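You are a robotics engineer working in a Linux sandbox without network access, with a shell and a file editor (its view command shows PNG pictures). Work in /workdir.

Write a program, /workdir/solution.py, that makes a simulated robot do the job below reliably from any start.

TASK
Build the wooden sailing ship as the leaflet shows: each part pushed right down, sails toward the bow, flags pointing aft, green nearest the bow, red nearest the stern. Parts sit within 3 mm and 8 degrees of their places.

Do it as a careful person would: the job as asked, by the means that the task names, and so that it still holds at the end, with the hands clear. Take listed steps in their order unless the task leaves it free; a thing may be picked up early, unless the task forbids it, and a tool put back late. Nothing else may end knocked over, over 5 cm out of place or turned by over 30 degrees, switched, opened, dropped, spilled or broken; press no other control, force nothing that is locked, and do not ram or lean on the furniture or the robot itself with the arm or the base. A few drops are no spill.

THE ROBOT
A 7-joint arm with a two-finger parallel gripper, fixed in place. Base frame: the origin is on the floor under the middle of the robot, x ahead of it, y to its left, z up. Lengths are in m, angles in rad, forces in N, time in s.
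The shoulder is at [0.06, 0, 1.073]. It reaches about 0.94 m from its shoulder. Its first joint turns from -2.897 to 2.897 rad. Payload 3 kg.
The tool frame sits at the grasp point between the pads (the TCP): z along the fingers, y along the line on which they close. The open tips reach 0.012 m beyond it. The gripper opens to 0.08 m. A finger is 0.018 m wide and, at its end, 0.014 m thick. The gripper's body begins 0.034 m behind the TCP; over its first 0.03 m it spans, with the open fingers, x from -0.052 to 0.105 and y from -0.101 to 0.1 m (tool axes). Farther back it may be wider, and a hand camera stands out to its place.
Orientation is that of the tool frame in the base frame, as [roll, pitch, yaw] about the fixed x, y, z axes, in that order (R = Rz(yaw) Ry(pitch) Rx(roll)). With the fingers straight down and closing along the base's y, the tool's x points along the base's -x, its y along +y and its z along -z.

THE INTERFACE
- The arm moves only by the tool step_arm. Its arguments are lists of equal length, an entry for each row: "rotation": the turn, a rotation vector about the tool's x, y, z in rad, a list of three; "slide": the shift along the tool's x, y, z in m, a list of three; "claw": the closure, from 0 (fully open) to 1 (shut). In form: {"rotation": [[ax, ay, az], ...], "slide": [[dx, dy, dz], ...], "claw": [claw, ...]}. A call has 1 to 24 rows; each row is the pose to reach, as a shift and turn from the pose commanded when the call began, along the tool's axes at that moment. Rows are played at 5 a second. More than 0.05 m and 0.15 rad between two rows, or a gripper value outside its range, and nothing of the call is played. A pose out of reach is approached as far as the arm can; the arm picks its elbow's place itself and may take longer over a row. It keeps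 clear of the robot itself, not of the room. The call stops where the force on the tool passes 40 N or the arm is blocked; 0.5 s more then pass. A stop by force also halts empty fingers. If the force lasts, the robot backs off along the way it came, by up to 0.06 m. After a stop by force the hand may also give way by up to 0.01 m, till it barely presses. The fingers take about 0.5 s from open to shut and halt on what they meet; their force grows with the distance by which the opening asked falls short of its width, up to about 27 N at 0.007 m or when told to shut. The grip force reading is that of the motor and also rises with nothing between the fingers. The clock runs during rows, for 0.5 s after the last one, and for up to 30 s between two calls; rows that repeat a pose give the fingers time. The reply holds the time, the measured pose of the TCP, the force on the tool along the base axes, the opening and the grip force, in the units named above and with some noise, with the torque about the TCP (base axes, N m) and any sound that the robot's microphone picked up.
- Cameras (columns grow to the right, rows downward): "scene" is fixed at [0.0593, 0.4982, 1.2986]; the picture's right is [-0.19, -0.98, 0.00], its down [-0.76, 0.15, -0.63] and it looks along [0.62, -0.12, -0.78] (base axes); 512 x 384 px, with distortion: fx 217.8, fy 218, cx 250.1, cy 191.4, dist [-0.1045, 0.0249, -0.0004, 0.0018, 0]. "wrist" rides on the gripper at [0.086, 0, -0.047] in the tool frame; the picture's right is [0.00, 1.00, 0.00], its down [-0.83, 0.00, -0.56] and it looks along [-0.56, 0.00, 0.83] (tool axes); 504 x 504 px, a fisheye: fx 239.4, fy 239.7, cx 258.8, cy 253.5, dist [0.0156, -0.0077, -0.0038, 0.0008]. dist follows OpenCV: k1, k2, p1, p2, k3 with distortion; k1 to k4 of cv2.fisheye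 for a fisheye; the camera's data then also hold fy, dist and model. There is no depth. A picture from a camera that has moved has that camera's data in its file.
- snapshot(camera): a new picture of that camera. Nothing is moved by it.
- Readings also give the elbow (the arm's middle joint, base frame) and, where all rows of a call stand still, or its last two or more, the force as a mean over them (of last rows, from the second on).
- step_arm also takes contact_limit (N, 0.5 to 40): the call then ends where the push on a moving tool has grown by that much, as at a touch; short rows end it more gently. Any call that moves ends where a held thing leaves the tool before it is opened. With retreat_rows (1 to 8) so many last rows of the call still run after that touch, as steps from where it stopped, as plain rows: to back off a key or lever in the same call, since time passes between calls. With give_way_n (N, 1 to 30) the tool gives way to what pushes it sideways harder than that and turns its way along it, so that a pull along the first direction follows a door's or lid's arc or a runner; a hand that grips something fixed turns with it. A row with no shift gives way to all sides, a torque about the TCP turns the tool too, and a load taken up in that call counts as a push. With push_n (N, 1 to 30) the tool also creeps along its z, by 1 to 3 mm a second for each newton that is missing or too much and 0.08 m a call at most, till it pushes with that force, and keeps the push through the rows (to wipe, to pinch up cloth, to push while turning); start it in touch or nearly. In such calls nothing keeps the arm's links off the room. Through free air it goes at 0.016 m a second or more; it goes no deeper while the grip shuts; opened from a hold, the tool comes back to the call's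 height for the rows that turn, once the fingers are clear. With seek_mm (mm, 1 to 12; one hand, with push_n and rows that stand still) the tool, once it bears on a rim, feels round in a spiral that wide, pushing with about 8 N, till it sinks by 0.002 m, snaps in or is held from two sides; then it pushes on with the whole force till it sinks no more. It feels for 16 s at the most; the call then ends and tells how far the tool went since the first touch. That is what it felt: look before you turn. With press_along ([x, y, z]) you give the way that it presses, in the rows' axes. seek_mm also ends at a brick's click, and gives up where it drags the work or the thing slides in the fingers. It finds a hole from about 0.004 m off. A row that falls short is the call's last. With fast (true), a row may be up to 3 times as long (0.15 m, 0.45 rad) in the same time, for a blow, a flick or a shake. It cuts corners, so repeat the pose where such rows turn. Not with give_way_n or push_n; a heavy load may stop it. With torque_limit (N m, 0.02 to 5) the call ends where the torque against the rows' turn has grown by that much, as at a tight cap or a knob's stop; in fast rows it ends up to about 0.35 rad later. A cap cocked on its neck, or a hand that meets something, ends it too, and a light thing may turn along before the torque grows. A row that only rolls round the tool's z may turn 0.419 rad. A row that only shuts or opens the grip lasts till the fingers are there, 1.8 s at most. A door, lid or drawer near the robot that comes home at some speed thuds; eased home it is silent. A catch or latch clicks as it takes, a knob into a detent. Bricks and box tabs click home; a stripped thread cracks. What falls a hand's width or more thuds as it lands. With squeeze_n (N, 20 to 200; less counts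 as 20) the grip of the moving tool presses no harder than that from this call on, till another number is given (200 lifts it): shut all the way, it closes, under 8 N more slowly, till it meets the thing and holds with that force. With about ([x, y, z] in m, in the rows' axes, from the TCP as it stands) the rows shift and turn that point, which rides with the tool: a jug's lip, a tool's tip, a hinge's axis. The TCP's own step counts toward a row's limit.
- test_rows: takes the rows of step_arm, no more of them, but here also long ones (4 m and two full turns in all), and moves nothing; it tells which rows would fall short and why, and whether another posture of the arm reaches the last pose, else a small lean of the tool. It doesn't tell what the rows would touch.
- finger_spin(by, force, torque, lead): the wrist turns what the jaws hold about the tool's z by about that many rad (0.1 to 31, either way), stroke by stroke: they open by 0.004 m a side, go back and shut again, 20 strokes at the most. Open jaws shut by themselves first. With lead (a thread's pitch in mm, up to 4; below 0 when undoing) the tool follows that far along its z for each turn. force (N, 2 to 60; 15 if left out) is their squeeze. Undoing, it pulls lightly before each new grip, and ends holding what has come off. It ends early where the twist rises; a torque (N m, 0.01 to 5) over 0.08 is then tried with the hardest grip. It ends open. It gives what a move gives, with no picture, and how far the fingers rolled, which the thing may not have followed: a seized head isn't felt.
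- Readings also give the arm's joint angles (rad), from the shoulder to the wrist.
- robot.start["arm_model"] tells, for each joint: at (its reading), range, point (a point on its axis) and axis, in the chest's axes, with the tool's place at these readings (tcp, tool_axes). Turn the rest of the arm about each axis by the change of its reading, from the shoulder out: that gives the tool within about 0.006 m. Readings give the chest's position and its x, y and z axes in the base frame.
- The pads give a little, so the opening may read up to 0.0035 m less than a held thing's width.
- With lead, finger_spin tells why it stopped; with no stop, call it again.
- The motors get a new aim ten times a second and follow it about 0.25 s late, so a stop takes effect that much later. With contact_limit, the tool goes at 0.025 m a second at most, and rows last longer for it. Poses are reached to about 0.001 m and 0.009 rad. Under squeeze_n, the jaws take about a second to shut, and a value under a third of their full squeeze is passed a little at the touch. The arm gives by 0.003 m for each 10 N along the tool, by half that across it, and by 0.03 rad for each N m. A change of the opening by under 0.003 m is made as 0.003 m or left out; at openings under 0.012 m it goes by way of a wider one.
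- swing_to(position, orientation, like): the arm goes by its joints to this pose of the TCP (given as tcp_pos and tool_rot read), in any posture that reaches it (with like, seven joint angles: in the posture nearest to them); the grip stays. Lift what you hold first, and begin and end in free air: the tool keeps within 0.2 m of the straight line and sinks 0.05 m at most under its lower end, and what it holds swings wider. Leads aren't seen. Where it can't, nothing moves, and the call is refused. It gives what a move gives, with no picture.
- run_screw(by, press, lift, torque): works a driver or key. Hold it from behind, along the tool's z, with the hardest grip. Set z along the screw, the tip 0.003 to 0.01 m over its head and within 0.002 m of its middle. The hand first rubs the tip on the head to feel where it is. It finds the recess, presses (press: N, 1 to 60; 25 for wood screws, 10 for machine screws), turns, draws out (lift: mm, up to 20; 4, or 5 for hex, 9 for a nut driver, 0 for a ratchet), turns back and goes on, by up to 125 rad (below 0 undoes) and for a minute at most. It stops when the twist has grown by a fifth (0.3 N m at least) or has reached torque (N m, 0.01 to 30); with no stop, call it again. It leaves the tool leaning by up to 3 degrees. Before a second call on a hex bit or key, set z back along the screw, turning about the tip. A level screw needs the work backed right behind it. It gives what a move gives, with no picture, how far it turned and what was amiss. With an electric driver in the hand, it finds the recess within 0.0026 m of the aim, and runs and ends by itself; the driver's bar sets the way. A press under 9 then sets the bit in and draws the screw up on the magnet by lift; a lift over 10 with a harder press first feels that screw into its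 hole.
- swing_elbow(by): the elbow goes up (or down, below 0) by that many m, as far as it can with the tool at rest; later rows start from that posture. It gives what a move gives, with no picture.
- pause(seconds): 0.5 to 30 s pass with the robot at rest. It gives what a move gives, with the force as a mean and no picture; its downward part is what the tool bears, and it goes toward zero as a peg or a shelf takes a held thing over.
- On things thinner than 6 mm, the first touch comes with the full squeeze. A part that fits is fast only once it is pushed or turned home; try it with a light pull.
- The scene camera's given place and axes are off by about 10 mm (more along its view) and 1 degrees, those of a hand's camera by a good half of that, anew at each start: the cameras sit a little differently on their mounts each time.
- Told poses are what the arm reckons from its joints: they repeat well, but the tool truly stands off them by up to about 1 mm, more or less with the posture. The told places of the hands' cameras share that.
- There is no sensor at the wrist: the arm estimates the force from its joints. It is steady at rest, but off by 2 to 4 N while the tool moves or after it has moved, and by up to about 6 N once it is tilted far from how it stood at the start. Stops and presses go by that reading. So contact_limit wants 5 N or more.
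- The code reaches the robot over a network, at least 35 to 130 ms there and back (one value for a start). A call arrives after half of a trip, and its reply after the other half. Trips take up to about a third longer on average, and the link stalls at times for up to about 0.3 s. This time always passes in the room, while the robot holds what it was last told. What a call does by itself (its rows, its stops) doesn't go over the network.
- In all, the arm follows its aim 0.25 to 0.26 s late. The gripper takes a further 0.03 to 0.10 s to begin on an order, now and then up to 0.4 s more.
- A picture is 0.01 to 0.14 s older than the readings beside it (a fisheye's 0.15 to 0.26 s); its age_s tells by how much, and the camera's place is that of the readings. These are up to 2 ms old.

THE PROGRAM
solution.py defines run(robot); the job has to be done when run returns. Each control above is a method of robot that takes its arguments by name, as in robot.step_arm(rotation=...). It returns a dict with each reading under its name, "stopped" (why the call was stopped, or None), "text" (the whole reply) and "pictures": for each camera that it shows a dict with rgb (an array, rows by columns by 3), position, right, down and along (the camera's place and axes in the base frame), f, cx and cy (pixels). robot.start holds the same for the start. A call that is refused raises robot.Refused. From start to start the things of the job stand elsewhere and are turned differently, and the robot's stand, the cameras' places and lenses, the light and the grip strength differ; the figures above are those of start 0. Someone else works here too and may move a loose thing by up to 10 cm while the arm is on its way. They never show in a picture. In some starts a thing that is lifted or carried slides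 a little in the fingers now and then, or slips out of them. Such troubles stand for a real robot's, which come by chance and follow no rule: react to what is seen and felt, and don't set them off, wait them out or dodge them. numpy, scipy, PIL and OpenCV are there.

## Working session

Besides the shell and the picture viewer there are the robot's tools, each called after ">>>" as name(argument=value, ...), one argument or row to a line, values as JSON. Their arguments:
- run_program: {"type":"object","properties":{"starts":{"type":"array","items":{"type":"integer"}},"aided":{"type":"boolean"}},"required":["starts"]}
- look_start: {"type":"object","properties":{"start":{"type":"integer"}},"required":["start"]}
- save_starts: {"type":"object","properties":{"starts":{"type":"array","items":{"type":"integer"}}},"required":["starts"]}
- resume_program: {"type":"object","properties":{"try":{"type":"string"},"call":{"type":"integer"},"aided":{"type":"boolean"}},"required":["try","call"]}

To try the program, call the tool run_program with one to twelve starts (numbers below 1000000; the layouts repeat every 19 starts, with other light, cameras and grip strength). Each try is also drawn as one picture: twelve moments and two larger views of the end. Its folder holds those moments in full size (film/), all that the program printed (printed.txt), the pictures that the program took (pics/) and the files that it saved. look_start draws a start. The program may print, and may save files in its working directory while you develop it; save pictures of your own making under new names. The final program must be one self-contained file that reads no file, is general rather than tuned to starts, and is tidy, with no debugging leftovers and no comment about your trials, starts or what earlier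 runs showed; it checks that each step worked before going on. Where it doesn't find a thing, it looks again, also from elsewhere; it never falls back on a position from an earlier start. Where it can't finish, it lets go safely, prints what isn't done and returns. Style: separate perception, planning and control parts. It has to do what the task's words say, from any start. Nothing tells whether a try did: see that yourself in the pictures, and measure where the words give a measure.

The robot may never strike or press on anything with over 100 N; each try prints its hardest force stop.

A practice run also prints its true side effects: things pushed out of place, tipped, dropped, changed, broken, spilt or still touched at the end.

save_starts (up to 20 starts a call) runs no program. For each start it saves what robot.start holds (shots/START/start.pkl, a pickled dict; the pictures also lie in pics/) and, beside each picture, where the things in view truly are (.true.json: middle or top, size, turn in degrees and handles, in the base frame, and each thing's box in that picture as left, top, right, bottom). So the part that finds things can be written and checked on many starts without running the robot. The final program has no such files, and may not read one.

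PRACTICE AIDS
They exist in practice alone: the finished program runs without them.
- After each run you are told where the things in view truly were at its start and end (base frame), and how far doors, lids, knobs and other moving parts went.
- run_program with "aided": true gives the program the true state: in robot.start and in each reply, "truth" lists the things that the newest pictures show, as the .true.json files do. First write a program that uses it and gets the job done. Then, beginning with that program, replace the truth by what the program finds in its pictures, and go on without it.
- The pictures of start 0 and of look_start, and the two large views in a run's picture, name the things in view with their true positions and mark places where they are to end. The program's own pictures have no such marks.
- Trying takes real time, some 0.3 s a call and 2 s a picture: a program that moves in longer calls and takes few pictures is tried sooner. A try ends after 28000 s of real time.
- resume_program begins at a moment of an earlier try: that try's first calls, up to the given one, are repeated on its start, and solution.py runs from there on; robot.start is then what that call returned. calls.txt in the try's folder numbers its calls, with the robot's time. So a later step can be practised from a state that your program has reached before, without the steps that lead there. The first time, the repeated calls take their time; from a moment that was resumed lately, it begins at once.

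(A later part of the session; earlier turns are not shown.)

```bash
cd /workdir && grep -v checkpoint runs/013_start38/log.txt | tail -n +151 | grep -v "seen \|at part\|slid?\|elbow" | cut -c1-150 | head -210; grep checkpoint runs/013_start38/log.txt | tail -1
```

```text
 537 c442 p139   base 0.71 [-0.3 -0.0 -0.5|-0.0 0.0 0.0] held 0.76 [1.2 0.3 -0.2|0.2 -1.6 0.0]
 542 c446 p140   base 0.69 [-0.3 0.0 -0.0|-0.0 0.0 -0.0] held 0.63 [1.0 0.3 -0.1|0.2 -1.2 0.0]
 543 c447 p140   above [0.5 0.7 17.3|0.3 -0.4 -0.1]
 545 c448 p140   press 6 short -0.5 [0.  0.4] [-0.6, 0.1, 2.0] True
 546 c449 p140   press 15 short -0.7 [0.7 0.7] [-2.2, -0.2, 13.5] False
 553 c456 p142   SEATED short mast at the bow 0.61 [-0.2 -0.4 -1.8|-0.1 -0.4 -0.2] truth[-253.  342.  -49.] yaw-22 tilt0
 553 c456 p142 MOVE long mast@423,763 -> long mast in the middle direct 0.7 w8 tilt 18
 569 c470 p147   held 0.68 open 7.6 square [0.6 0.3 0.5|0.3 -0.8 0.1]
 574 c474 p149   base 0.79 [-0.0 0.0 -0.1|0.0 -0.0 -0.0] held 0.64 [1.1 0.2 -0.2|0.2 -0.4 0.1]
 578 c478 p150   base 0.78 [0.3 -0.0 -0.0|-0.0 -0.0 -0.0] held 0.57 [0.7 0.2 0.1|0.2 -0.3 0.1]
 579 c479 p150   above [0.1 -0.4 16.7|0.1 -0.0 0.0]
 581 c480 p150   press 6 short -1.8 [0.  0.3] [-0.8, 2.7, 1.2] True
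 582 c481 p150   press 15 short -1.9 [0.4 0.8] [-2.0, 0.9, 14.3] False
 589 c488 p152   SEATED long mast in the middle 0.56 [0.4 -0.7 -2.6|0.1 -0.2 -0.1] truth[-0.  1. -1.] yaw1 tilt0
 589 c488 p152 MOVE short mast@446,718 -> short mast at the stern direct 0.3 w8 tilt 9
 607 c502 p157   held 0.74 open 7.6 square [0.4 0.2 0.4|0.1 -1.0 0.0]
 611 c506 p159   base 0.82 [0.1 -0.0 -0.7|-0.0 -0.0 -0.0] held 0.74 [0.9 0.2 -0.3|0.1 -1.1 0.0]
 615 c510 p160   base 0.80 [-0.2 0.1 -0.0|0.0 0.0 -0.0] held 0.63 [0.4 0.1 -0.1|0.1 -0.9 0.0]
 616 c511 p160   above [-0.5 0.4 16.3|-0.1 -0.1 0.1]
 618 c512 p160   press 6 short -2.0 [-0.2  0.6] [-1.5, 1.3, 3.3] False
 619 c513 p160   press 15 short -2.0 [0.7 0.7] [-3.9, -0.9, 17.0] False
 626 c520 p162   SEATED short mast at the stern 0.66 [-0.1 -0.3 -2.0|-0.2 -0.4 0.2] truth[-0.  2. -1.] yaw-0 tilt0
 626 c520 p162 MOVE large sail@325,578 -> large sail at the bow direct 0.8 w18 tilt 0
 648 c535 p167   held 0.79 open 17.7 square [-0.0 0.3 -0.0|0.1 0.8 -0.3]
 654 c540 p169   hull 0.49 [1.7 -0.2 0.0|0.0 0.0 -0.0]
 654 c540 p169   base 0.60 [-1.6 -0.4 -1.4|-0.0 0.0 -0.0] held 0.78 [0.5 0.3 -0.9|0.1 0.7 -0.3]
 658 c544 p170   base 0.43 [0.0 0.1 0.0|-0.0 -0.0 0.0] held 0.79 [0.6 0.2 -0.9|0.0 0.6 -0.2]
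 659 c545 p170   above [-1.1 0.8 28.1|-0.1 -0.4 -0.1]
 661 c546 p170   press 6 short -0.9 [ 0.6 -0.4] [0.3, 0.6, 2.2] True
 662 c547 p170   press 15 short -1.2 [0.8 1.1] [-2.3, -1.8, 13.9] False
 669 c554 p172   SEATED large sail at the bow 0.85 [-0.6 0.3 -0.6|-0.2 -0.4 0.1] truth[-421.  234.  -85.] yaw6 tilt0
 669 c554 p172 MOVE large sail@280,609 -> large sail in the middle direct 0.8 w18 tilt 0
 687 c568 p177   held 0.80 open 17.7 square [-0.6 0.3 -0.4|0.3 0.8 -0.2]
 693 c573 p179   base 0.68 [0.2 -1.7 -2.0|-0.0 -0.0 0.0] held 0.82 [-0.1 0.3 -0.1|0.3 0.4 -0.2]
 697 c577 p180   base 0.59 [0.1 0.2 -0.2|0.4 -0.1 0.0] held 0.80 [-0.1 0.3 -0.1|0.3 0.4 -0.2]
 698 c578 p180   above [-0.9 0.5 27.7|0.0 0.2 0.1]
 700 c579 p180   press 6 short -0.0 [0.8 0.2] [-0.9, 1.9, 1.1] True
 701 c580 p180   press 15 short -0.2 [0.2 0.6] [-1.6, 1.7, 14.6] False
 708 c587 p182   SEATED large sail in the middle 0.84 [0.1 -0.0 0.0|-0.2 -0.0 -0.3] truth[ 2. -0. -2.] yaw-0 tilt0
 708 c587 p182 MOVE large sail@234,640 -> large sail at the stern direct 0.8 w18 tilt 0
 725 c601 p187   held 0.74 open 17.7 square [0.2 0.1 0.3|-0.2 0.6 -0.1]
 731 c606 p189   base 0.59 [-0.7 -2.1 -1.6|-0.3 0.2 -0.0] held 0.82 [0.1 0.2 -0.6|-0.3 0.1 -0.1]
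 734 c610 p190   base 0.38 [0.3 0.6 -0.1|0.1 0.1 0.0] held 0.80 [-0.1 0.2 -0.5|-0.3 0.3 -0.0]
 736 c611 p190   above [-1.6 0.5 28.5|0.2 0.1 -0.1]
 738 c612 p190   press 6 short 0.1 [0.7 0.2] [-1.4, 2.4, 1.5] True
 739 c613 p190   press 15 short -0.4 [0.4 0.9] [-2.1, -0.3, 14.8] False
 746 c620 p192   SEATED large sail at the stern 0.78 [1.1 0.3 0.2|-0.5 -0.5 0.0] truth[ 2. -1. -2.] yaw-0 tilt0
 746 c620 p192 MOVE topmast@796,196 -> topmast at the bow direct 0.2 w8 tilt 0
 751 c624 p194   hull 0.58 [1.8 0.4 0.0|-0.0 0.0 -0.1]
 762 c634 p197   held 0.70 open 7.6 square [0.0 0.1 -0.1|0.1 -0.2 0.0]
 767 c638 p199   base 0.29 [0.0 -0.1 0.0|0.0 0.0 0.0] held 0.65 [-0.4 0.1 -0.1|0.0 0.2 0.0]
 771 c642 p200   base 0.30 [0.2 0.5 0.0|-0.1 0.0 0.0] held 0.58 [-0.4 0.2 -0.1|0.1 0.5 -0.0]
 772 c643 p200   above [1.2 0.6 16.7|0.0 -0.0 0.0]
 774 c644 p200   press 6 short -1.3 [0.2 0.4] [-0.7, 2.4, 3.0] True
 775 c645 p200   press 15 short -1.7 [ 0.5 -0.1] [-2.2, 2.2, 13.8] False
 782 c652 p202   SEATED topmast at the bow 0.65 [-0.1 0.5 -0.5|0.1 -0.2 -0.2] truth[-1.  1. -1.] yaw-90 tilt0
 782 c652 p202 MOVE topmast@710,177 -> topmast in the middle direct 0.2 w8 tilt 0
 787 c656 p204   hull 0.73 [-2.0 1.0 0.0|-0.0 -0.0 -0.3]
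 798 c666 p207   held 0.68 open 7.6 square [-1.6 0.2 1.0|0.2 0.4 0.0]
 802 c670 p209   hull 0.74 [1.8 -1.0 -0.0|0.0 0.0 0.4]
 802 c670 p209   base 0.42 [-0.0 0.1 0.2|-0.2 0.1 0.0] held 0.70 [-0.4 0.2 -0.0|0.2 0.1 0.0]
 806 c674 p210   base 0.44 [0.0 1.3 -0.0|0.2 0.1 -0.0] held 0.67 [-0.3 0.2 -0.1|0.2 0.4 -0.0]
 807 c675 p210   above [0.4 0.7 17.3|0.1 -0.1 0.2]
 809 c676 p210   press 6 short -0.3 [0.4 0.6] [-1.3, 1.8, 0.5] True
 810 c677 p210   press 15 short -0.7 [0.4 0.7] [-1.8, 1.1, 13.4] False
 817 c684 p212   SEATED topmast in the middle 0.71 [0.6 1.4 -0.9|0.3 0.1 0.3] truth[ 76. -64. -20.] yaw-90 tilt0
 817 c684 p212 MOVE topmast@475,234 -> topmast at the stern direct 0.2 w8 tilt 0
 822 c688 p214   hull 0.78 [-2.6 -1.4 0.0|0.0 -0.0 -0.1]
 833 c698 p217   held 0.68 open 7.6 square [-1.2 0.2 0.6|0.2 -0.1 -0.0]
 838 c702 p219   hull 0.66 [1.2 1.0 -0.0|-0.0 -0.0 0.1]
 838 c702 p219   base 0.42 [-0.2 1.2 -0.1|-0.2 -0.1 0.0] held 0.69 [-0.4 0.2 0.5|0.2 0.2 0.0]
 842 c706 p220   base 0.30 [-0.2 0.1 -0.0|-0.0 -0.0 0.0] held 0.71 [-0.4 0.2 0.4|0.2 0.3 -0.0]
 843 c707 p220   above [0.4 -0.6 16.9|0.3 0.0 -0.2]
 844 c708 p220   press 6 short 0.5 [0.  0.9] [-0.4, 0.9, 2.3] True
 846 c709 p220   press 15 short -0.2 [1.  1.1] [-0.9, 0.0, 16.5] False
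 852 c716 p222   SEATED topmast at the stern 0.67 [-0.2 -0.1 0.8|0.6 -0.1 0.6] truth[0. 2. 1.] yaw180 tilt0
 852 c716 p222 MOVE small sail@754,21 -> small sail at the bow direct 0.7 w18 tilt 0
 862 c720 p223 SHORT 0.0032 0.004 [ 0.326  0.623 -0.367  1.759  0.291  0.817  0.593]
 873 c731 p227   held 0.58 open 17.7 square [-0.0 0.2 -0.5|0.2 0.2 0.1]
 879 c736 p229   hull 0.77 [2.0 -0.6 0.0|-0.0 0.0 0.0]
 879 c736 p229   base 0.67 [0.1 -0.3 -0.3|0.0 0.1 -0.0] held 0.66 [0.2 0.3 -0.1|0.2 0.2 0.1]
 882 c740 p230   base 0.71 [0.0 0.2 -0.4|0.3 0.1 -0.1] held 0.64 [0.1 0.3 -0.1|0.2 -0.3 0.1]
 884 c741 p230   above [-0.2 -0.6 27.7|0.0 -0.3 0.1]
 886 c742 p230   press 6 short 2.0 [0.8 0.4] [0.7, 1.3, 2.6] True
 887 c743 p230   press 15 short 1.7 [0.9 0.6] [-0.5, 0.9, 1.9] True
 894 c750 p232   SEATED small sail at the bow 0.70 [-0.0 0.1 2.7|0.1 -0.4 0.1] truth[  15. -316. -166.] yaw-4 tilt0
 894 c750 p232 MOVE small sail@715,60 -> small sail in the middle direct 0.8 w18 tilt 0
 906 c759 p235 SHORT 0.0031 0.008 [ 0.368  0.714 -0.283  1.792  0.297  0.675  0.688]
 910 c764 p237   held 0.61 open 17.7 square [0.0 0.2 -0.2|0.1 0.8 0.2]
 917 c769 p239   base 0.45 [0.9 -1.2 1.3|-0.6 0.4 -0.0] held 0.58 [-0.3 0.3 -0.4|0.2 0.2 0.2]
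 920 c773 p240   base 0.50 [0.3 -0.2 0.7|-0.8 0.3 -0.2] held 0.61 [-0.2 0.2 -0.4|0.1 -0.2 0.1]
 922 c774 p240   above [0.4 -0.1 27.1|0.1 0.0 0.2]
 924 c775 p240   press 6 short 3.4 [-0.1 -0.3] [-0.8, 2.9, 1.9] True
 925 c776 p240   press 15 short 3.3 [-0.3 -0.2] [-0.5, 1.7, 3.5] True
 927 c777 p240   press 25 short 1.1 [0.6 0.8] [-1.9, 1.0, 4.2] True
 934 c784 p242   SEATED small sail in the middle 0.23 [0.7 -0.1 -0.7|-0.2 -5.3 0.0] truth[ 1. -1.  5.] yaw-1 tilt0
 934 c784 p242 MOVE small sail a-42 r0@343,451 -> small sail at the stern direct 2.1 w18 tilt 24
 940 c787 p243 SHORT 0.0032 0.01 [ 1.124  0.339  0.005  2.587  0.168 -0.201 -0.087]
 940 c788 p244   hull 0.76 [-1.0 -1.7 0.0|0.0 0.0 1.2]
 951 c798 p247   held 0.58 open 17.7 square [-0.2 0.3 -1.2|0.1 -0.2 0.1]
 956 c802 p249   hull 0.70 [0.3 2.1 -0.0|-0.0 0.0 -1.1]
 956 c802 p249   base 0.12 [-2.1 1.4 -0.1|0.1 0.6 0.1] held 0.63 [0.2 0.2 -0.4|0.0 -0.2 -0.0]
 959 c804 p249 SHORT 0.0149 0.011 [ 0.899  0.585 -0.23   1.447  0.483  1.206  1.213]
 959 c804 p249 TROUBLE the arm fell short
 962 c805 p249 SHORT 0.0104 0.011 [ 0.897  0.578 -0.23   1.431  0.475  1.237  1.227]
 962 c805 p249 TROUBLE the arm fell short
 968 c808 p250   audit red flag@614,307 0.00 1 0.17
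 968 c808 p250 TROUBLE things have moved
 989 c822 p253   laid small sail a-42 r0@606,213 0.67 [0.7 0.8 0.6|-0.1 -0.0 0.0]
 989 c822 p253 search [0.61408763 0.30655473 0.75791882]
 998 c827 p255 SHORT 0.0088 0.023 [ 0.466  0.934  0.073  0.895 -0.052  1.712  0.016]
1000 c829 p256 SHORT 0.0088 0.025 [ 0.342  0.749  0.     1.368 -0.066  1.405 -0.141]
1000 c830 p257   hull 0.33 [-2.5 -2.3 -0.0|0.0 0.0 0.9]
1000 c830 p257 found ['red flag a171 r-89@570,243'] lacking []
1013 c839 p261   SAYS heard: thud
1043 c871 p277 SHORT 0.0032 0.006 [ 0.909  0.215  0.503  2.241 -0.15   0.717  0.489]
1043 c872 p278   hull 0.20 [1.4 1.5 0.0|0.0 -0.0 5.7]
1048 c874 p279   hull again 0.34 [2.8 -0.8 0.0|0.0 -0.0 -0.4]
1048 c874 p279 found [] lacking []
1068 c887 p285 SHORT 0.0037 0.003 [ 0.082  0.922  0.054  0.909 -0.115  1.475 -0.386]
1081 c901 p292 SHORT 0.0037 0.003 [ 1.031  0.73   0.466  1.344 -0.246  1.306  0.475]
1095 c916 p300   hull 0.16 [-2.0 -1.1 -0.0|-0.0 -0.0 14.5]
1100 c918 p301   hull again 0.35 [-0.4 0.8 0.0|0.0 0.0 -0.2]
1100 c918 p301 found [] lacking []
1147 c960 p322   hull 0.11 [-1.7 -1.8 -0.0|-0.0 0.0 32.5]
1152 c962 p323   hull again 0.38 [4.3 4.7 -0.0|-0.0 0.0 -0.1]
1152 c962 p323 found [] lacking []
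1198 c1004 p344   hull 0.10 [-2.7 -6.0 0.0|-0.0 0.0 59.6]
1203 c1006 p345   hull again 0.26 [21.1 38.2 -0.0|-0.0 -0.0 1.7]
1203 c1006 p345 found [] lacking []
1248 c1048 p366 found [] lacking []
1295 c1090 p387 found [] lacking []
1295 c1090 p387 checkpoint cpu 185
```

```bash
cd /workdir && ls && wc -l src/*.py dev/*.py
```

```text
dev
pics
runs
shots
solution.py
src
start0
tmp
    90 src/a_geom.py
   130 src/b2_parts.py
   100 src/b3_kinds.py
   183 src/b_shape.py
   130 src/c_cam.py
   107 src/d_fit.py
   128 src/e2_room.py
    92 src/e3_track.py
   280 src/e_find.py
    92 src/f_kin.py
   197 src/g_grasp.py
   217 src/h_plan.py
   156 src/i_moves.py
   104 src/j_arm.py
   190 src/k_look.py
   260 src/l_job.py
    39 dev/base.py
    15 dev/build.py
    75 dev/common.py
    66 dev/data.py
    92 dev/dbg.py
    19 dev/e1.py
    50 dev/e2.py
    34 dev/e3.py
    36 dev/e4.py
    63 dev/e5.py
    45 dev/m2.py
    34 dev/m_hull.py
    39 dev/m_parts.py
     8 dev/show_found.py
    18 dev/t.py
    14 dev/t_find.py
    19 dev/t_kin.py
    36 dev/t_plan.py
    32 dev/view.py
    32 dev/why.py
  3222 total
```

```bash
cd /workdir && cat src/a_geom.py src/b_shape.py src/b2_parts.py src/b3_kinds.py
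```

```text
import collections
import functools
import itertools

import cv2
import numpy as np
from scipy import ndimage
from scipy.spatial import ConvexHull, cKDTree
from scipy.spatial.transform import Rotation

# =============================================================================
# Geometry. Poses are 4 x 4 matrices, lengths are in metres.
# =============================================================================

MM = 1e-3
DEG = np.pi / 180
EX, EY, EZ = np.eye(3)
TOOL_DOWN = np.diag([-1.0, 1.0, -1.0])


def unit(v):
    v = np.asarray(v, float)
    return v / (np.linalg.norm(v, axis=-1, keepdims=True) + 1e-12)


def turn(vector):
    return Rotation.from_rotvec(vector).as_matrix()


def turn_vector(matrix):
    return Rotation.from_matrix(matrix).as_rotvec()


def pose(rotation=None, position=(0, 0, 0)):
    T = np.eye(4)
    if rotation is not None:
        T[:3, :3] = rotation
    T[:3, 3] = position
    return T


def inverse(T):
    return pose(T[:3, :3].T, -T[:3, :3].T @ T[:3, 3])


def apply(T, points):
    return np.asarray(points) @ T[:3, :3].T + T[:3, 3]


def shifted(T, offset):
    return pose(T[:3, :3], T[:3, 3] + offset)


def nudged(T, twist, pivot=None):
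    """T shifted by twist[:3] and turned by twist[3:] about pivot, all in the outer frame."""
    pivot = T[:3, 3] if pivot is None else pivot
    R = turn(twist[3:])
    return pose(R @ T[:3, :3], R @ (T[:3, 3] - pivot) + pivot + twist[:3])


def gap(A, B):
    """Distance and angle between two poses."""
    return np.linalg.norm(A[:3, 3] - B[:3, 3]), np.linalg.norm(turn_vector(A[:3, :3].T @ B[:3, :3]))


def between(A, B, share):
    spin = turn_vector(B[:3, :3] @ A[:3, :3].T)
    return nudged(A, share * np.r_[B[:3, 3] - A[:3, 3], spin])


def heading(v):
    return np.arctan2(v[1], v[0])


def level(angle):
    return np.array([np.cos(angle), np.sin(angle), 0.0])


def angle_between(a, b):
    return np.arccos(np.clip(np.sum(unit(a) * unit(b), axis=-1), -1, 1))


def aligning(a, b):
    """The smallest rotation that takes direction a to direction b."""
    axis = np.cross(unit(a), unit(b))
    if np.linalg.norm(axis) < 1e-8:
        axis = np.cross(a, EY if abs(unit(a)[1]) < 0.9 else EX)
    return turn(unit(axis) * angle_between(a, b))


# =============================================================================
# Shapes: every thing is a union of convex solids
# =============================================================================

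class Solid:
    """A convex solid, lofted through rings of corner points that are given in mm."""

    def __init__(self, rings, material, outlined=True, mark=False):
        rings = np.asarray(rings, float) * MM
        self.material, self.outlined, self.mark = material, outlined, mark
        self.corners = rings.reshape(-1, 3)
        index = np.arange(len(self.corners)).reshape(rings.shape[:2])
        following = np.roll(index, -1, 1)
        sides = np.stack([index[:-1], following[:-1], following[1:], index[1:]], -1).reshape(-1, 4)
        self.faces = [index[0], index[-1], *sides]
        normals, middles = [], []
        for face in self.faces:
            ring = self.corners[face] - self.corners[face].mean(0)
            normal = unit(np.cross(ring, np.roll(ring, -1, 0)).sum(0) / MM ** 2)
            middles.append(self.corners[face].mean(0))
            normals.append(normal * np.sign(normal @ (middles[-1] - self.corners.mean(0))))
        self.normals = np.array(normals)
        self.offsets = np.sum(self.normals * middles, 1)

    def edges(self):
        """Both ends of each edge and the normals of its two faces."""
        faces_of = {}
        for k, face in enumerate(self.faces):
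            for ends in zip(face, np.roll(face, -1)):
                faces_of.setdefault(tuple(sorted(ends)), []).append(k)
        return [(*self.corners[list(ends)], *self.normals[faces]) for ends, faces in faces_of.items()]

    def wire(self):
        """Points along all edges."""
        return np.concatenate([np.linspace(a, b, int(np.linalg.norm(b - a) / 0.01) + 2) for a, b, _, _ in self.edges()])

    def skin(self, spacing, rng):
        """Points spread over the surface, and their normals."""
        points, normals = [], []
        for face, normal in zip(self.faces, self.normals):
            first, *others = self.corners[face]
            for b, c in zip(others, others[1:]):
                count = int(np.linalg.norm(np.cross(b - first, c - first)) / 2 / spacing ** 2 + rng.random())
                uv = (rng.random(2) + np.outer(np.arange(count), (0.7548777, 0.5698403))) % 1
                uv = np.where(uv.sum(1, keepdims=True) > 1, 1 - uv, uv)
                points.append(first + uv @ np.array([b - first, c - first]))
                normals.append(np.tile(normal, (count, 1)))
        return np.concatenate(points), np.concatenate(normals)


def rectangle(x0, x1, y0, y1, z):
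    return [(x0, y0, z), (x1, y0, z), (x1, y1, z), (x0, y1, z)]


def extents(*given):
    """Pairs of ends, from pairs of ends or widths about zero."""
    return np.array([e if np.ndim(e) else (-e / 2, e / 2) for e in given], float)


def box(x, y, z, material, **options):
    (x0, x1), (y0, y1), (z0, z1) = extents(x, y, z)
    return Solid([rectangle(x0, x1, y0, y1, z0), rectangle(x0, x1, y0, y1, z1)], material, **options)


def peg(x, y, widths, heights, material, **options):
    """An upright square bar with these widths at these heights."""
    rings = [rectangle(x - w / 2, x + w / 2, y - w / 2, y + w / 2, z) for w, z in zip(widths, heights)]
    return Solid(rings, material, **options)


def rod(a, b, radius, material, end_radius=None, sides=12, **options):
    axis = unit(np.subtract(b, a))
    u = unit(np.cross(axis, EX if abs(axis[0]) < 0.9 else EY))
    angles = np.arange(sides) * 2 * np.pi / sides
    circle = (np.outer(np.cos(angles), u) + np.outer(np.sin(angles), np.cross(axis, u))) * (1 + 1.6 / sides ** 2)
    return Solid([a + radius * circle, b + (end_radius or radius) * circle], material, **options)


def mirrored(half, z):
    """A level ring from its port half."""
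    return [(x, y, z) for x, y in half] + [(x, -y, z) for x, y in half[::-1] if y > 0]


class Shape:
    """Solids with points along their edges and on their surface.

    Marks (holes, windows) are only seen and hide nothing; hems are further lines that show as edges.
    """

    def __init__(self, solids, spacing=1.5 * MM, hems=()):
        self.solids, self.spacing = solids, spacing
        bulk = [s for s in solids if not s.mark]
        self.normals = np.concatenate([s.normals for s in bulk]).astype(np.float32)
        self.offsets = np.concatenate([s.offsets for s in bulk]).astype(np.float32)
        self.firsts = np.cumsum([0] + [len(s.offsets) for s in bulk[:-1]])
        self.corners = np.concatenate([s.corners for s in bulk])
        self.outmost = self.corners[ConvexHull(self.corners).vertices]
        self.middle, self.size = (self.corners.min(0) + self.corners.max(0)) / 2, np.ptp(self.corners, axis=0)
        self.radius = np.linalg.norm(self.corners - self.middle, axis=1).max()
        self._sample_edges(hems)
        self._sample_skin()

    def _sample_edges(self, hems):
        edges = [edge for solid in self.solids if solid.outlined for edge in solid.edges()]
        edges += [(a, b, EZ, -EZ) for hem in hems for a, b in itertools.pairwise(np.array(hem) * MM)]
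        rows = []
        for a, b, left, right in edges:
            length = np.linalg.norm(b - a)
            if length > 0.8 * MM:
                count = max(1, int(length / self.spacing + 0.37))
                rows += [(a + (b - a) * (k + 0.5) / count, unit(b - a), left, right) for k in range(count)]
        rows = np.array(rows).reshape(-1, 4, 3)
        self.edge_points, self.edge_tangents, self.edge_left, self.edge_right = rows.transpose(1, 0, 2)
        self.edge_sharp = np.sum(self.edge_left * self.edge_right, 1) < 0.6

    def _sample_skin(self):
        rng = np.random.default_rng(0)
        skins = [s.skin(self.spacing, rng) for s in self.solids]
        points, normals = (np.concatenate(x) for x in zip(*skins))
        materials = np.repeat([s.material for s in self.solids], [len(p) for p, _ in skins])
        outside = self.clearance(points + 0.1 * MM * normals) > 0
        for solid in self.solids:
            if solid.mark:
                under = (points @ solid.normals.T - solid.offsets).max(1) < 0.3 * MM
                outside &= ~under | (materials == solid.material)
        order = rng.permutation(np.flatnonzero(outside))
        self.skin_points, self.skin_normals, self.skin_materials = points[order], normals[order], materials[order]

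    def rough(self):
        """Corners, edges and skin, thinned out to points about 3 mm apart."""
        points = np.concatenate([self.corners, self.edge_points, self.skin_points])
        return points[np.unique(np.round(points / (3 * MM)), axis=0, return_index=True)[1]]

    def clearance(self, points):
        """A lower bound of each point's distance to the shape; negative inside."""
        heights = self.normals @ points.astype(np.float32).T - self.offsets[:, None]
        return np.maximum.reduceat(heights, self.firsts).min(0)

    def hides(self, eye, points, grow=0.0):
        """Whether the shape, grown by so much, stands between the eye and each point."""
        rays = eye - points
        share = np.clip(np.sum((self.middle - points) * rays, 1) / np.sum(rays * rays, 1), 0, 1)
        near = np.linalg.norm(points + share[:, None] * rays - self.middle, axis=1) < self.radius + 2 * abs(grow)
        hidden = np.zeros(len(points), bool)
        if near.any():
            start = self.normals @ points[near].astype(np.float32).T - self.offsets[:, None] - np.float32(grow)
            rate = self.normals @ rays[near].astype(np.float32).T
            rate[rate == 0] = 1e-9
            crossing = -start / rate
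            enter = np.maximum.reduceat(np.where(rate < 0, crossing, 0), self.firsts)
            leave = np.minimum.reduceat(np.where(rate > 0, crossing, 1), self.firsts)
            hidden[near] = (np.maximum(enter, 0) < np.minimum(leave, 1)).any(0)
        return hidden


class Body:
    """A shape at a pose."""

    def __init__(self, shape, at):
        self.shape, self.pose = shape, at

    @property
    def middle(self):
        return apply(self.pose, self.shape.middle)

    @property
    def skin(self):
        return apply(self.pose, self.shape.skin_points)

    @property
    def lowest(self):
        return apply(self.pose, self.shape.outmost)[:, 2].min()

    def clearance(self, points):
        return self.shape.clearance(apply(inverse(self.pose), points))

    def hides(self, eye, points, grow=0.0):
        back = inverse(self.pose)
        return self.shape.hides(apply(back, eye), apply(back, points), grow)


# =============================================================================
# The kit and the hand (mm). A part's origin is the foot of its socket or tenon, its x points to the bow.
# =============================================================================

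BENCH, PINE, TEAK, CLOTH, DARK, YELLOW, RED, GREEN, GREY = range(9)
BENCH_Z = 0.74
DECK = 70
CLOTH_X = 14.5 * MM  # where a sail's cloth bears when it lies on it
MAST_X = (100, 0, -95)
RAIL = [(-191.3, 35.1), (-150, 41.4), (-95, 46.3), (-20, 48.7), (50, 47.6), (100, 42.6), (140, 33.5), (170, 20), (202, 1.5)]


def stud(x, y, foot, top, material=TEAK):
    """The kit's square peg with its bevelled end."""
    return peg(x, y, (8, 8, 5.7), (foot, top - 2, top), material)


def hole(x, width, z):
    return peg(x, 0, (width, width), (z - 0.05, z + 0.05), DARK, mark=True)


def hull_shape():
    deck = np.array(mirrored(RAIL, DECK)) * (0.995, 0.98, 1)
    plank = deck - 0.5 * EZ
    solids = [Solid([deck * (0.85, 0.4, 0.3), deck * (0.97, 0.93, 0.65), plank], DARK, outlined=False),
              Solid([plank, deck], PINE, outlined=False),
              box((-126, 136), 86, (0, 12), DARK, outlined=False),
              box((-110, 120), 30, (12, 25), DARK, outlined=False),
              rod((165, 0, 71.5), (245.5, 0, 97.7), 4, TEAK, 2.6)]
    solids += [stud(x, y, DECK, DECK + 8) for x, y in ((-170, 0), (-138, 0), (-58, 0), (-38, 0), (52, 24), (52, -24))]
    solids += [hole(x, 8.2, DECK) for x in MAST_X]
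    rail = mirrored(RAIL, DECK + 1.4)
    return Shape(solids, 3 * MM, [rail + rail[:1]])


def cabin_shape():
    return Shape([box(56, 53.6, (0, 26.6), GREY), box(59.6, 57.5, (26.6, 30), TEAK), stud(12, 0, 30, 38)], 2 * MM)


def boat_shape():
    rim = np.array(mirrored([(-29.3, 0), (-20.7, 8.5), (-9, 11.3), (9, 11.3), (20.7, 8.5), (29.3, 0)], 17))
    well = rim * (0.84, 0.72, 1)
    thwarts = [box((x - 2.1, x + 2.1), 15.4, (17, 17.4), PINE, mark=True) for x in (-11, 0, 11)]
    return Shape([Solid([rim * (0.8, 0.58, 0), rim - 1.5 * EZ, rim * (0.98, 0.95, 1)], TEAK),
                  Solid([well - 0.05 * EZ, well + 0.05 * EZ], GREY, mark=True, outlined=False), *thwarts])


def helm_shape():
    spokes = 9.5 * np.exp(1j * np.arange(9) * np.pi / 4)
    wheel = [rod((0, a.real, 25.4 + a.imag), (0, b.real, 25.4 + b.imag), 1.2, YELLOW, sides=4, outlined=False)
             for a, b in [*itertools.pairwise(spokes), *zip(1.26 * spokes[:4], 1.26 * spokes[4:8])]]
    rim = [(0, 10.5 * np.sin(a), 25.4 + 10.5 * np.cos(a)) for a in np.linspace(-2.4, 2.4, 13)]
    return Shape([box(15.7, 15.7, (0, 13.9), DARK), *wheel], MM, [rim])


def cannon_shape():
    return Shape([box(16.2, 21.5, (0, 11.6), DARK), rod((0, 10.4, 15.7), (0, -20, 17.8), 4.1, YELLOW, 3.5)], MM)


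def mast_shape(length):
    collar = length - 26
    return Shape([peg(0, 0, (5.7, 8, 8), (0, 2, 14), TEAK), rod((0, 0, 14), (0, 0, 16.5), 7.6, DARK),
                  rod((0, 0, 16.5), (0, 0, collar - 4), 5.9, TEAK), rod((0, 0, collar - 4), (0, 0, collar), 7.6, DARK),
                  stud(0, 0, collar, length)])


def topmast_shape():
    return Shape([rod((0, 0, 0), (0, 0, 17.9), 13.6, DARK, sides=16), rod((0, 0, 17.9), (0, 0, 58), 5.4, TEAK),
                  rod((0, 0, 58), (0, 0, 62), 7.4, DARK), stud(0, 0, 62, 87)])


def sail_shape(yard, head, foot, drop):
    def cloth(down, across):
        belly = (1 - across ** 2) * (20 * down - 16.8 * down ** 2)
        return 12.1 + 11.5 * down - 5.9 * down ** 2 + belly, across * (head + down * (foot - head)), 6 - down * (6 + drop)

    solids = [box((-16.9, 7.9), 17.8, (0, 12), TEAK), hole(0, 8.8, 12), hole(0, 8.8, 0),
              rod((11, -yard, 7), (11, yard, 7), 2.95, TEAK)]
    for (top, low), (left, right) in itertools.product(((0, 0.45), (0.45, 0.98)), ((-0.98, -0.4), (-0.4, 0.4), (0.4, 0.98))):
        patch = np.array([cloth(top, left), cloth(top, right), cloth(low, right), cloth(low, left)])
        solids.append(Solid([patch - 0.4 * EX, patch + 0.4 * EX], CLOTH, outlined=False))
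    side = (0.08, 0.3, 0.55, 0.8)
    hem = [cloth(d, -1) for d in side] + [cloth(1, a) for a in np.linspace(-1, 1, 7)] + [cloth(d, 1) for d in side[::-1]]
    return Shape(solids, 2 * MM, [hem])


def flag_shape(colour):
    pennant = Solid([[(-1, y, 19), (-1, y, 35.6), (-27.2, y, 27.5)] for y in (-0.4, 0.4)], colour)
    return Shape([box(14.7, 14.7, (0, 15.7), colour), rod((0, 0, 15.7), (0, 0, 35.8), 1.6, GREY, sides=8), pennant], MM)


def sail_rack_shape(seat):
    posts = [box((x - 6.8, x + 6.8), 13.6, (11, seat), PINE) for x in (-55, 0, 55)]
    pins = [peg(x, 0, (7.2, 7.2, 5.2), (seat, seat + 8, seat + 10), PINE) for x in (-55, 0, 55)]
    return Shape([box((-80, 88), 59.5, (0, 11), PINE), *posts, *pins], 3 * MM)


def mast_rack_shape():
    return Shape([box(149.8, 49.7, (0, 21.5), PINE)], 3 * MM)


def leaflet_shape():
    """The leaflet with its stand; its origin is the middle of its foot, and it leans back along y."""
    return Shape([Solid([rectangle(-225, 225, -4, 180, 0), rectangle(-225, 225, 156, 180, 298)], GREY)], 10 * MM)


def finger_shape():
    """The finger on the tool's +y side; the face of its pad is at y = 0."""
    return Shape([box(17.8, (0, 13.6), (-8, 9.6), DARK),
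                  Solid([rectangle(-9, 9, 7, 14, -6.5), rectangle(-10.5, 10.5, 15, 25.5, -23)], GREY),
                  box(21, (10, 25.5), (-36, -23), GREY)])


def palm_shape():
    """The gripper's body, its camera and the wrist's last link."""
    return Shape([Solid([rectangle(-21, 21, -102, 102, -34), rectangle(-32, 32, -104, 104, -108)], GREY),
                  box((-53, -25), 36, (-82, -45), DARK), box((74, 108), 36, (-84, -44), DARK),
                  Solid([rectangle(74, 80, -8, 8, -62), rectangle(25, 80, -8, 8, -100)], DARK),
                  rod((0, 0, -108), (0, 0, -165), 46, GREY), box(66, (-95, 98), (-152, -108), GREY)], 10 * MM)


FINGER = finger_shape()
PALM = palm_shape()
PALM_FRONT = Shape(PALM.solids[:1], 20 * MM)


def fingers_at(tool, opening):
    return [Body(FINGER, tool @ pose(turn(EZ * side)) @ pose(None, EY * opening / 2)) for side in (0, np.pi)]




class Kind:
    """A kind of thing, of which the kit has count.

    alike: turns about its z, in degrees, after which it looks much the same.
    pinches: boxes whose faces the pads can hold, each with the axes along which they may close.
    ends: further such boxes, which do only to shift the part.
    slots: for what stays on the bench, the kinds that it holds and their places in mm.
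    """

    def __init__(self, name, shape, count, alike=(), pinches=(), ends=(), slots=None):
        self.name, self.shape, self.count, self.alike = name, shape, count, alike
        self.pinches, self.ends, self.slots = pinches, ends, slots
        self.centre = np.average(shape.skin_points, 0, np.where(shape.skin_materials == CLOTH, 0.09, 1))
        firm = np.concatenate([np.minimum(s.corners, (CLOTH_X, 1, 1)) if s.material == CLOTH else s.corners
                               for s in shape.solids if not s.mark])
        self.firm = firm[ConvexHull(firm).vertices]
        self.rests = self.resting_poses() if slots is None else [(np.eye(4), 1.0)]

    def resting_poses(self):
        """The poses in which it stays on a level top at z = 0, each with the tilt that would topple it."""
        rests = []
        for *outward, offset in ConvexHull(self.firm).equations:
            if all(T[2, :3] @ outward > -0.998 for T, _ in rests):
                T = pose(aligning(outward, -EZ), -offset * EZ)
                corners, (x, y, height) = apply(T, self.firm), apply(T, self.centre)
                support = ConvexHull(corners[corners[:, 2] < 0.7 * MM, :2], qhull_options="QJ")
                margin = -(support.equations @ (x, y, 1)).max()
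                if margin > 0:
                    rests.append((shifted(T, (-x, -y, 0)), np.arctan2(margin, height)))
        return rests


def yard_ends(head, yard):
    return [((8, 14), sorted((side * head, side * yard)), (4, 10), "xz") for side in (-1, 1)]


QUARTERS, ROUND = (90, 180, 270), (-30, 30)
HUB = [((-16.9, 7.9), 17.8, (0, 12), "y")]
CABIN = Kind("cabin", cabin_shape(), 1, QUARTERS, [(59.6, 57.5, (19, 30), "xy"), (56, 53.6, (0, 30), "z")])
BOAT = Kind("lifeboat", boat_shape(), 1, (), [(18, 22.6, (8, 17), "y")], [(58.6, 9, (8, 17), "x")])
HELM = Kind("helm", helm_shape(), 1, (90,), [(15.7, 15.7, (0, 13.9), "xy")], [(7, 24, (19, 31), "y"), (3, 18, (20, 35), "x")])
CANNON = Kind("cannon", cannon_shape(), 2, (180,), [(16.2, 21.5, (0, 11.6), "xy")], [(8, (-20, 10.7), (11, 21), "y"), (8, (-12, 10), (12, 19), "x")])
SHORT_MAST = Kind("short mast", mast_shape(112), 2, ROUND, [(8, 8, (86, 110), "xy")])
LONG_MAST = Kind("long mast", mast_shape(132), 1, ROUND, [(8, 8, (106, 130), "xy")])
LARGE_SAIL = Kind("large sail", sail_shape(63.8, 55, 61.8, 38.2), 3, (), HUB, yard_ends(55, 63.8))
TOPMAST = Kind("topmast", topmast_shape(), 3, ROUND, [(8, 8, (62, 85), "xy")])
SMALL_SAIL = Kind("small sail", sail_shape(47.8, 40.3, 45.4, 29.3), 3, (), HUB, yard_ends(40.3, 47.8))
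FLAGS = [Kind(f"{name} flag", flag_shape(colour), 1, QUARTERS, [(14.7, 14.7, (0, 15.7), "xy")], [((-9, 2), 3.4, (21, 35), "y")])
         for name, colour in (("green", GREEN), ("yellow", YELLOW), ("red", RED))]
PARTS = [CABIN, BOAT, HELM, CANNON, SHORT_MAST, LONG_MAST, LARGE_SAIL, TOPMAST, SMALL_SAIL, *FLAGS]
SAILS = [LARGE_SAIL, SMALL_SAIL]
HULL = Kind("hull", hull_shape(), 1, slots=[])
LEAFLET = Kind("leaflet", leaflet_shape(), 1, slots=[])
RACKS = [Kind("mast rack", mast_rack_shape(), 1, slots=[(k, (x, 0, 7)) for k in (SHORT_MAST, LONG_MAST) for x in (-50, 0, 50)]),
         *(Kind(f"rack of the {k.name}s", sail_rack_shape(seat), 1, (180,), slots=[(k, (x, 0, seat)) for x in (-55, 0, 55)])
           for k, seat in ((LARGE_SAIL, 58.9), (SMALL_SAIL, 48.9)))]
SIBLINGS = {a: b for pair in ((SHORT_MAST, LONG_MAST), SAILS, RACKS[1:]) for a, b in itertools.permutations(pair)}


class Thing(Body):
    """A thing of the kit, where it is believed to be."""

    def __init__(self, kind, at):
        super().__init__(kind.shape, at)
        self.kind, self.merit = kind, 0.0


class Seat:
    """A part's place on the hull or on the part in another seat (mm), and the turns (degrees) in which it may sit there.

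    depth is the way that it slides from the first touch until it is right down.
    """

    def __init__(self, kind, where, place, turns, depth, base=None):
        self.kind, self.name, self.depth, self.base = kind, f"{kind.name} {where}".strip(), depth * MM, base
        self.place = np.multiply(place, MM) + (base.place if base else 0)
        self.poses = [pose(turn(EZ * angle * DEG), self.place) for angle in turns]


def leaflet_steps():
    """The seats in the order of the leaflet's steps; within a step the order is free."""
    any_turn, stations = (0, *QUARTERS), ("at the bow", "in the middle", "at the stern")
    cabin = Seat(CABIN, "", (-154, 0, DECK), (0,), 8)
    masts = [Seat(kind, where, (x, 0, DECK - 14), any_turn, 14)
             for kind, where, x in zip((SHORT_MAST, LONG_MAST, SHORT_MAST), stations, MAST_X)]
    collars = [mast.kind.shape.size[2] / MM - 26 for mast in masts]
    topmasts = [Seat(TOPMAST, where, (0, 0, z + 12), any_turn, 14, mast) for where, z, mast in zip(stations, collars, masts)]
    return [[cabin],
            [Seat(BOAT, "", (-48, 0, DECK), (0, 180), 8), Seat(HELM, "", (12, 0, 30), (0, 180), 8, cabin)],
            [Seat(CANNON, "to starboard", (52, -24, DECK), (0,), 8), Seat(CANNON, "to port", (52, 24, DECK), (180,), 8)],
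            masts,
            [Seat(LARGE_SAIL, where, (0, 0, z), (0,), 26, mast) for where, z, mast in zip(stations, collars, masts)],
            topmasts,
            [Seat(SMALL_SAIL, where, (0, 0, 62), (0,), 25, topmast) for where, topmast in zip(stations, topmasts)],
            [Seat(flag, "", (0, 0, 74), (0,), 13, topmast) for flag, topmast in zip(FLAGS, topmasts)]]


STEPS = leaflet_steps()
```

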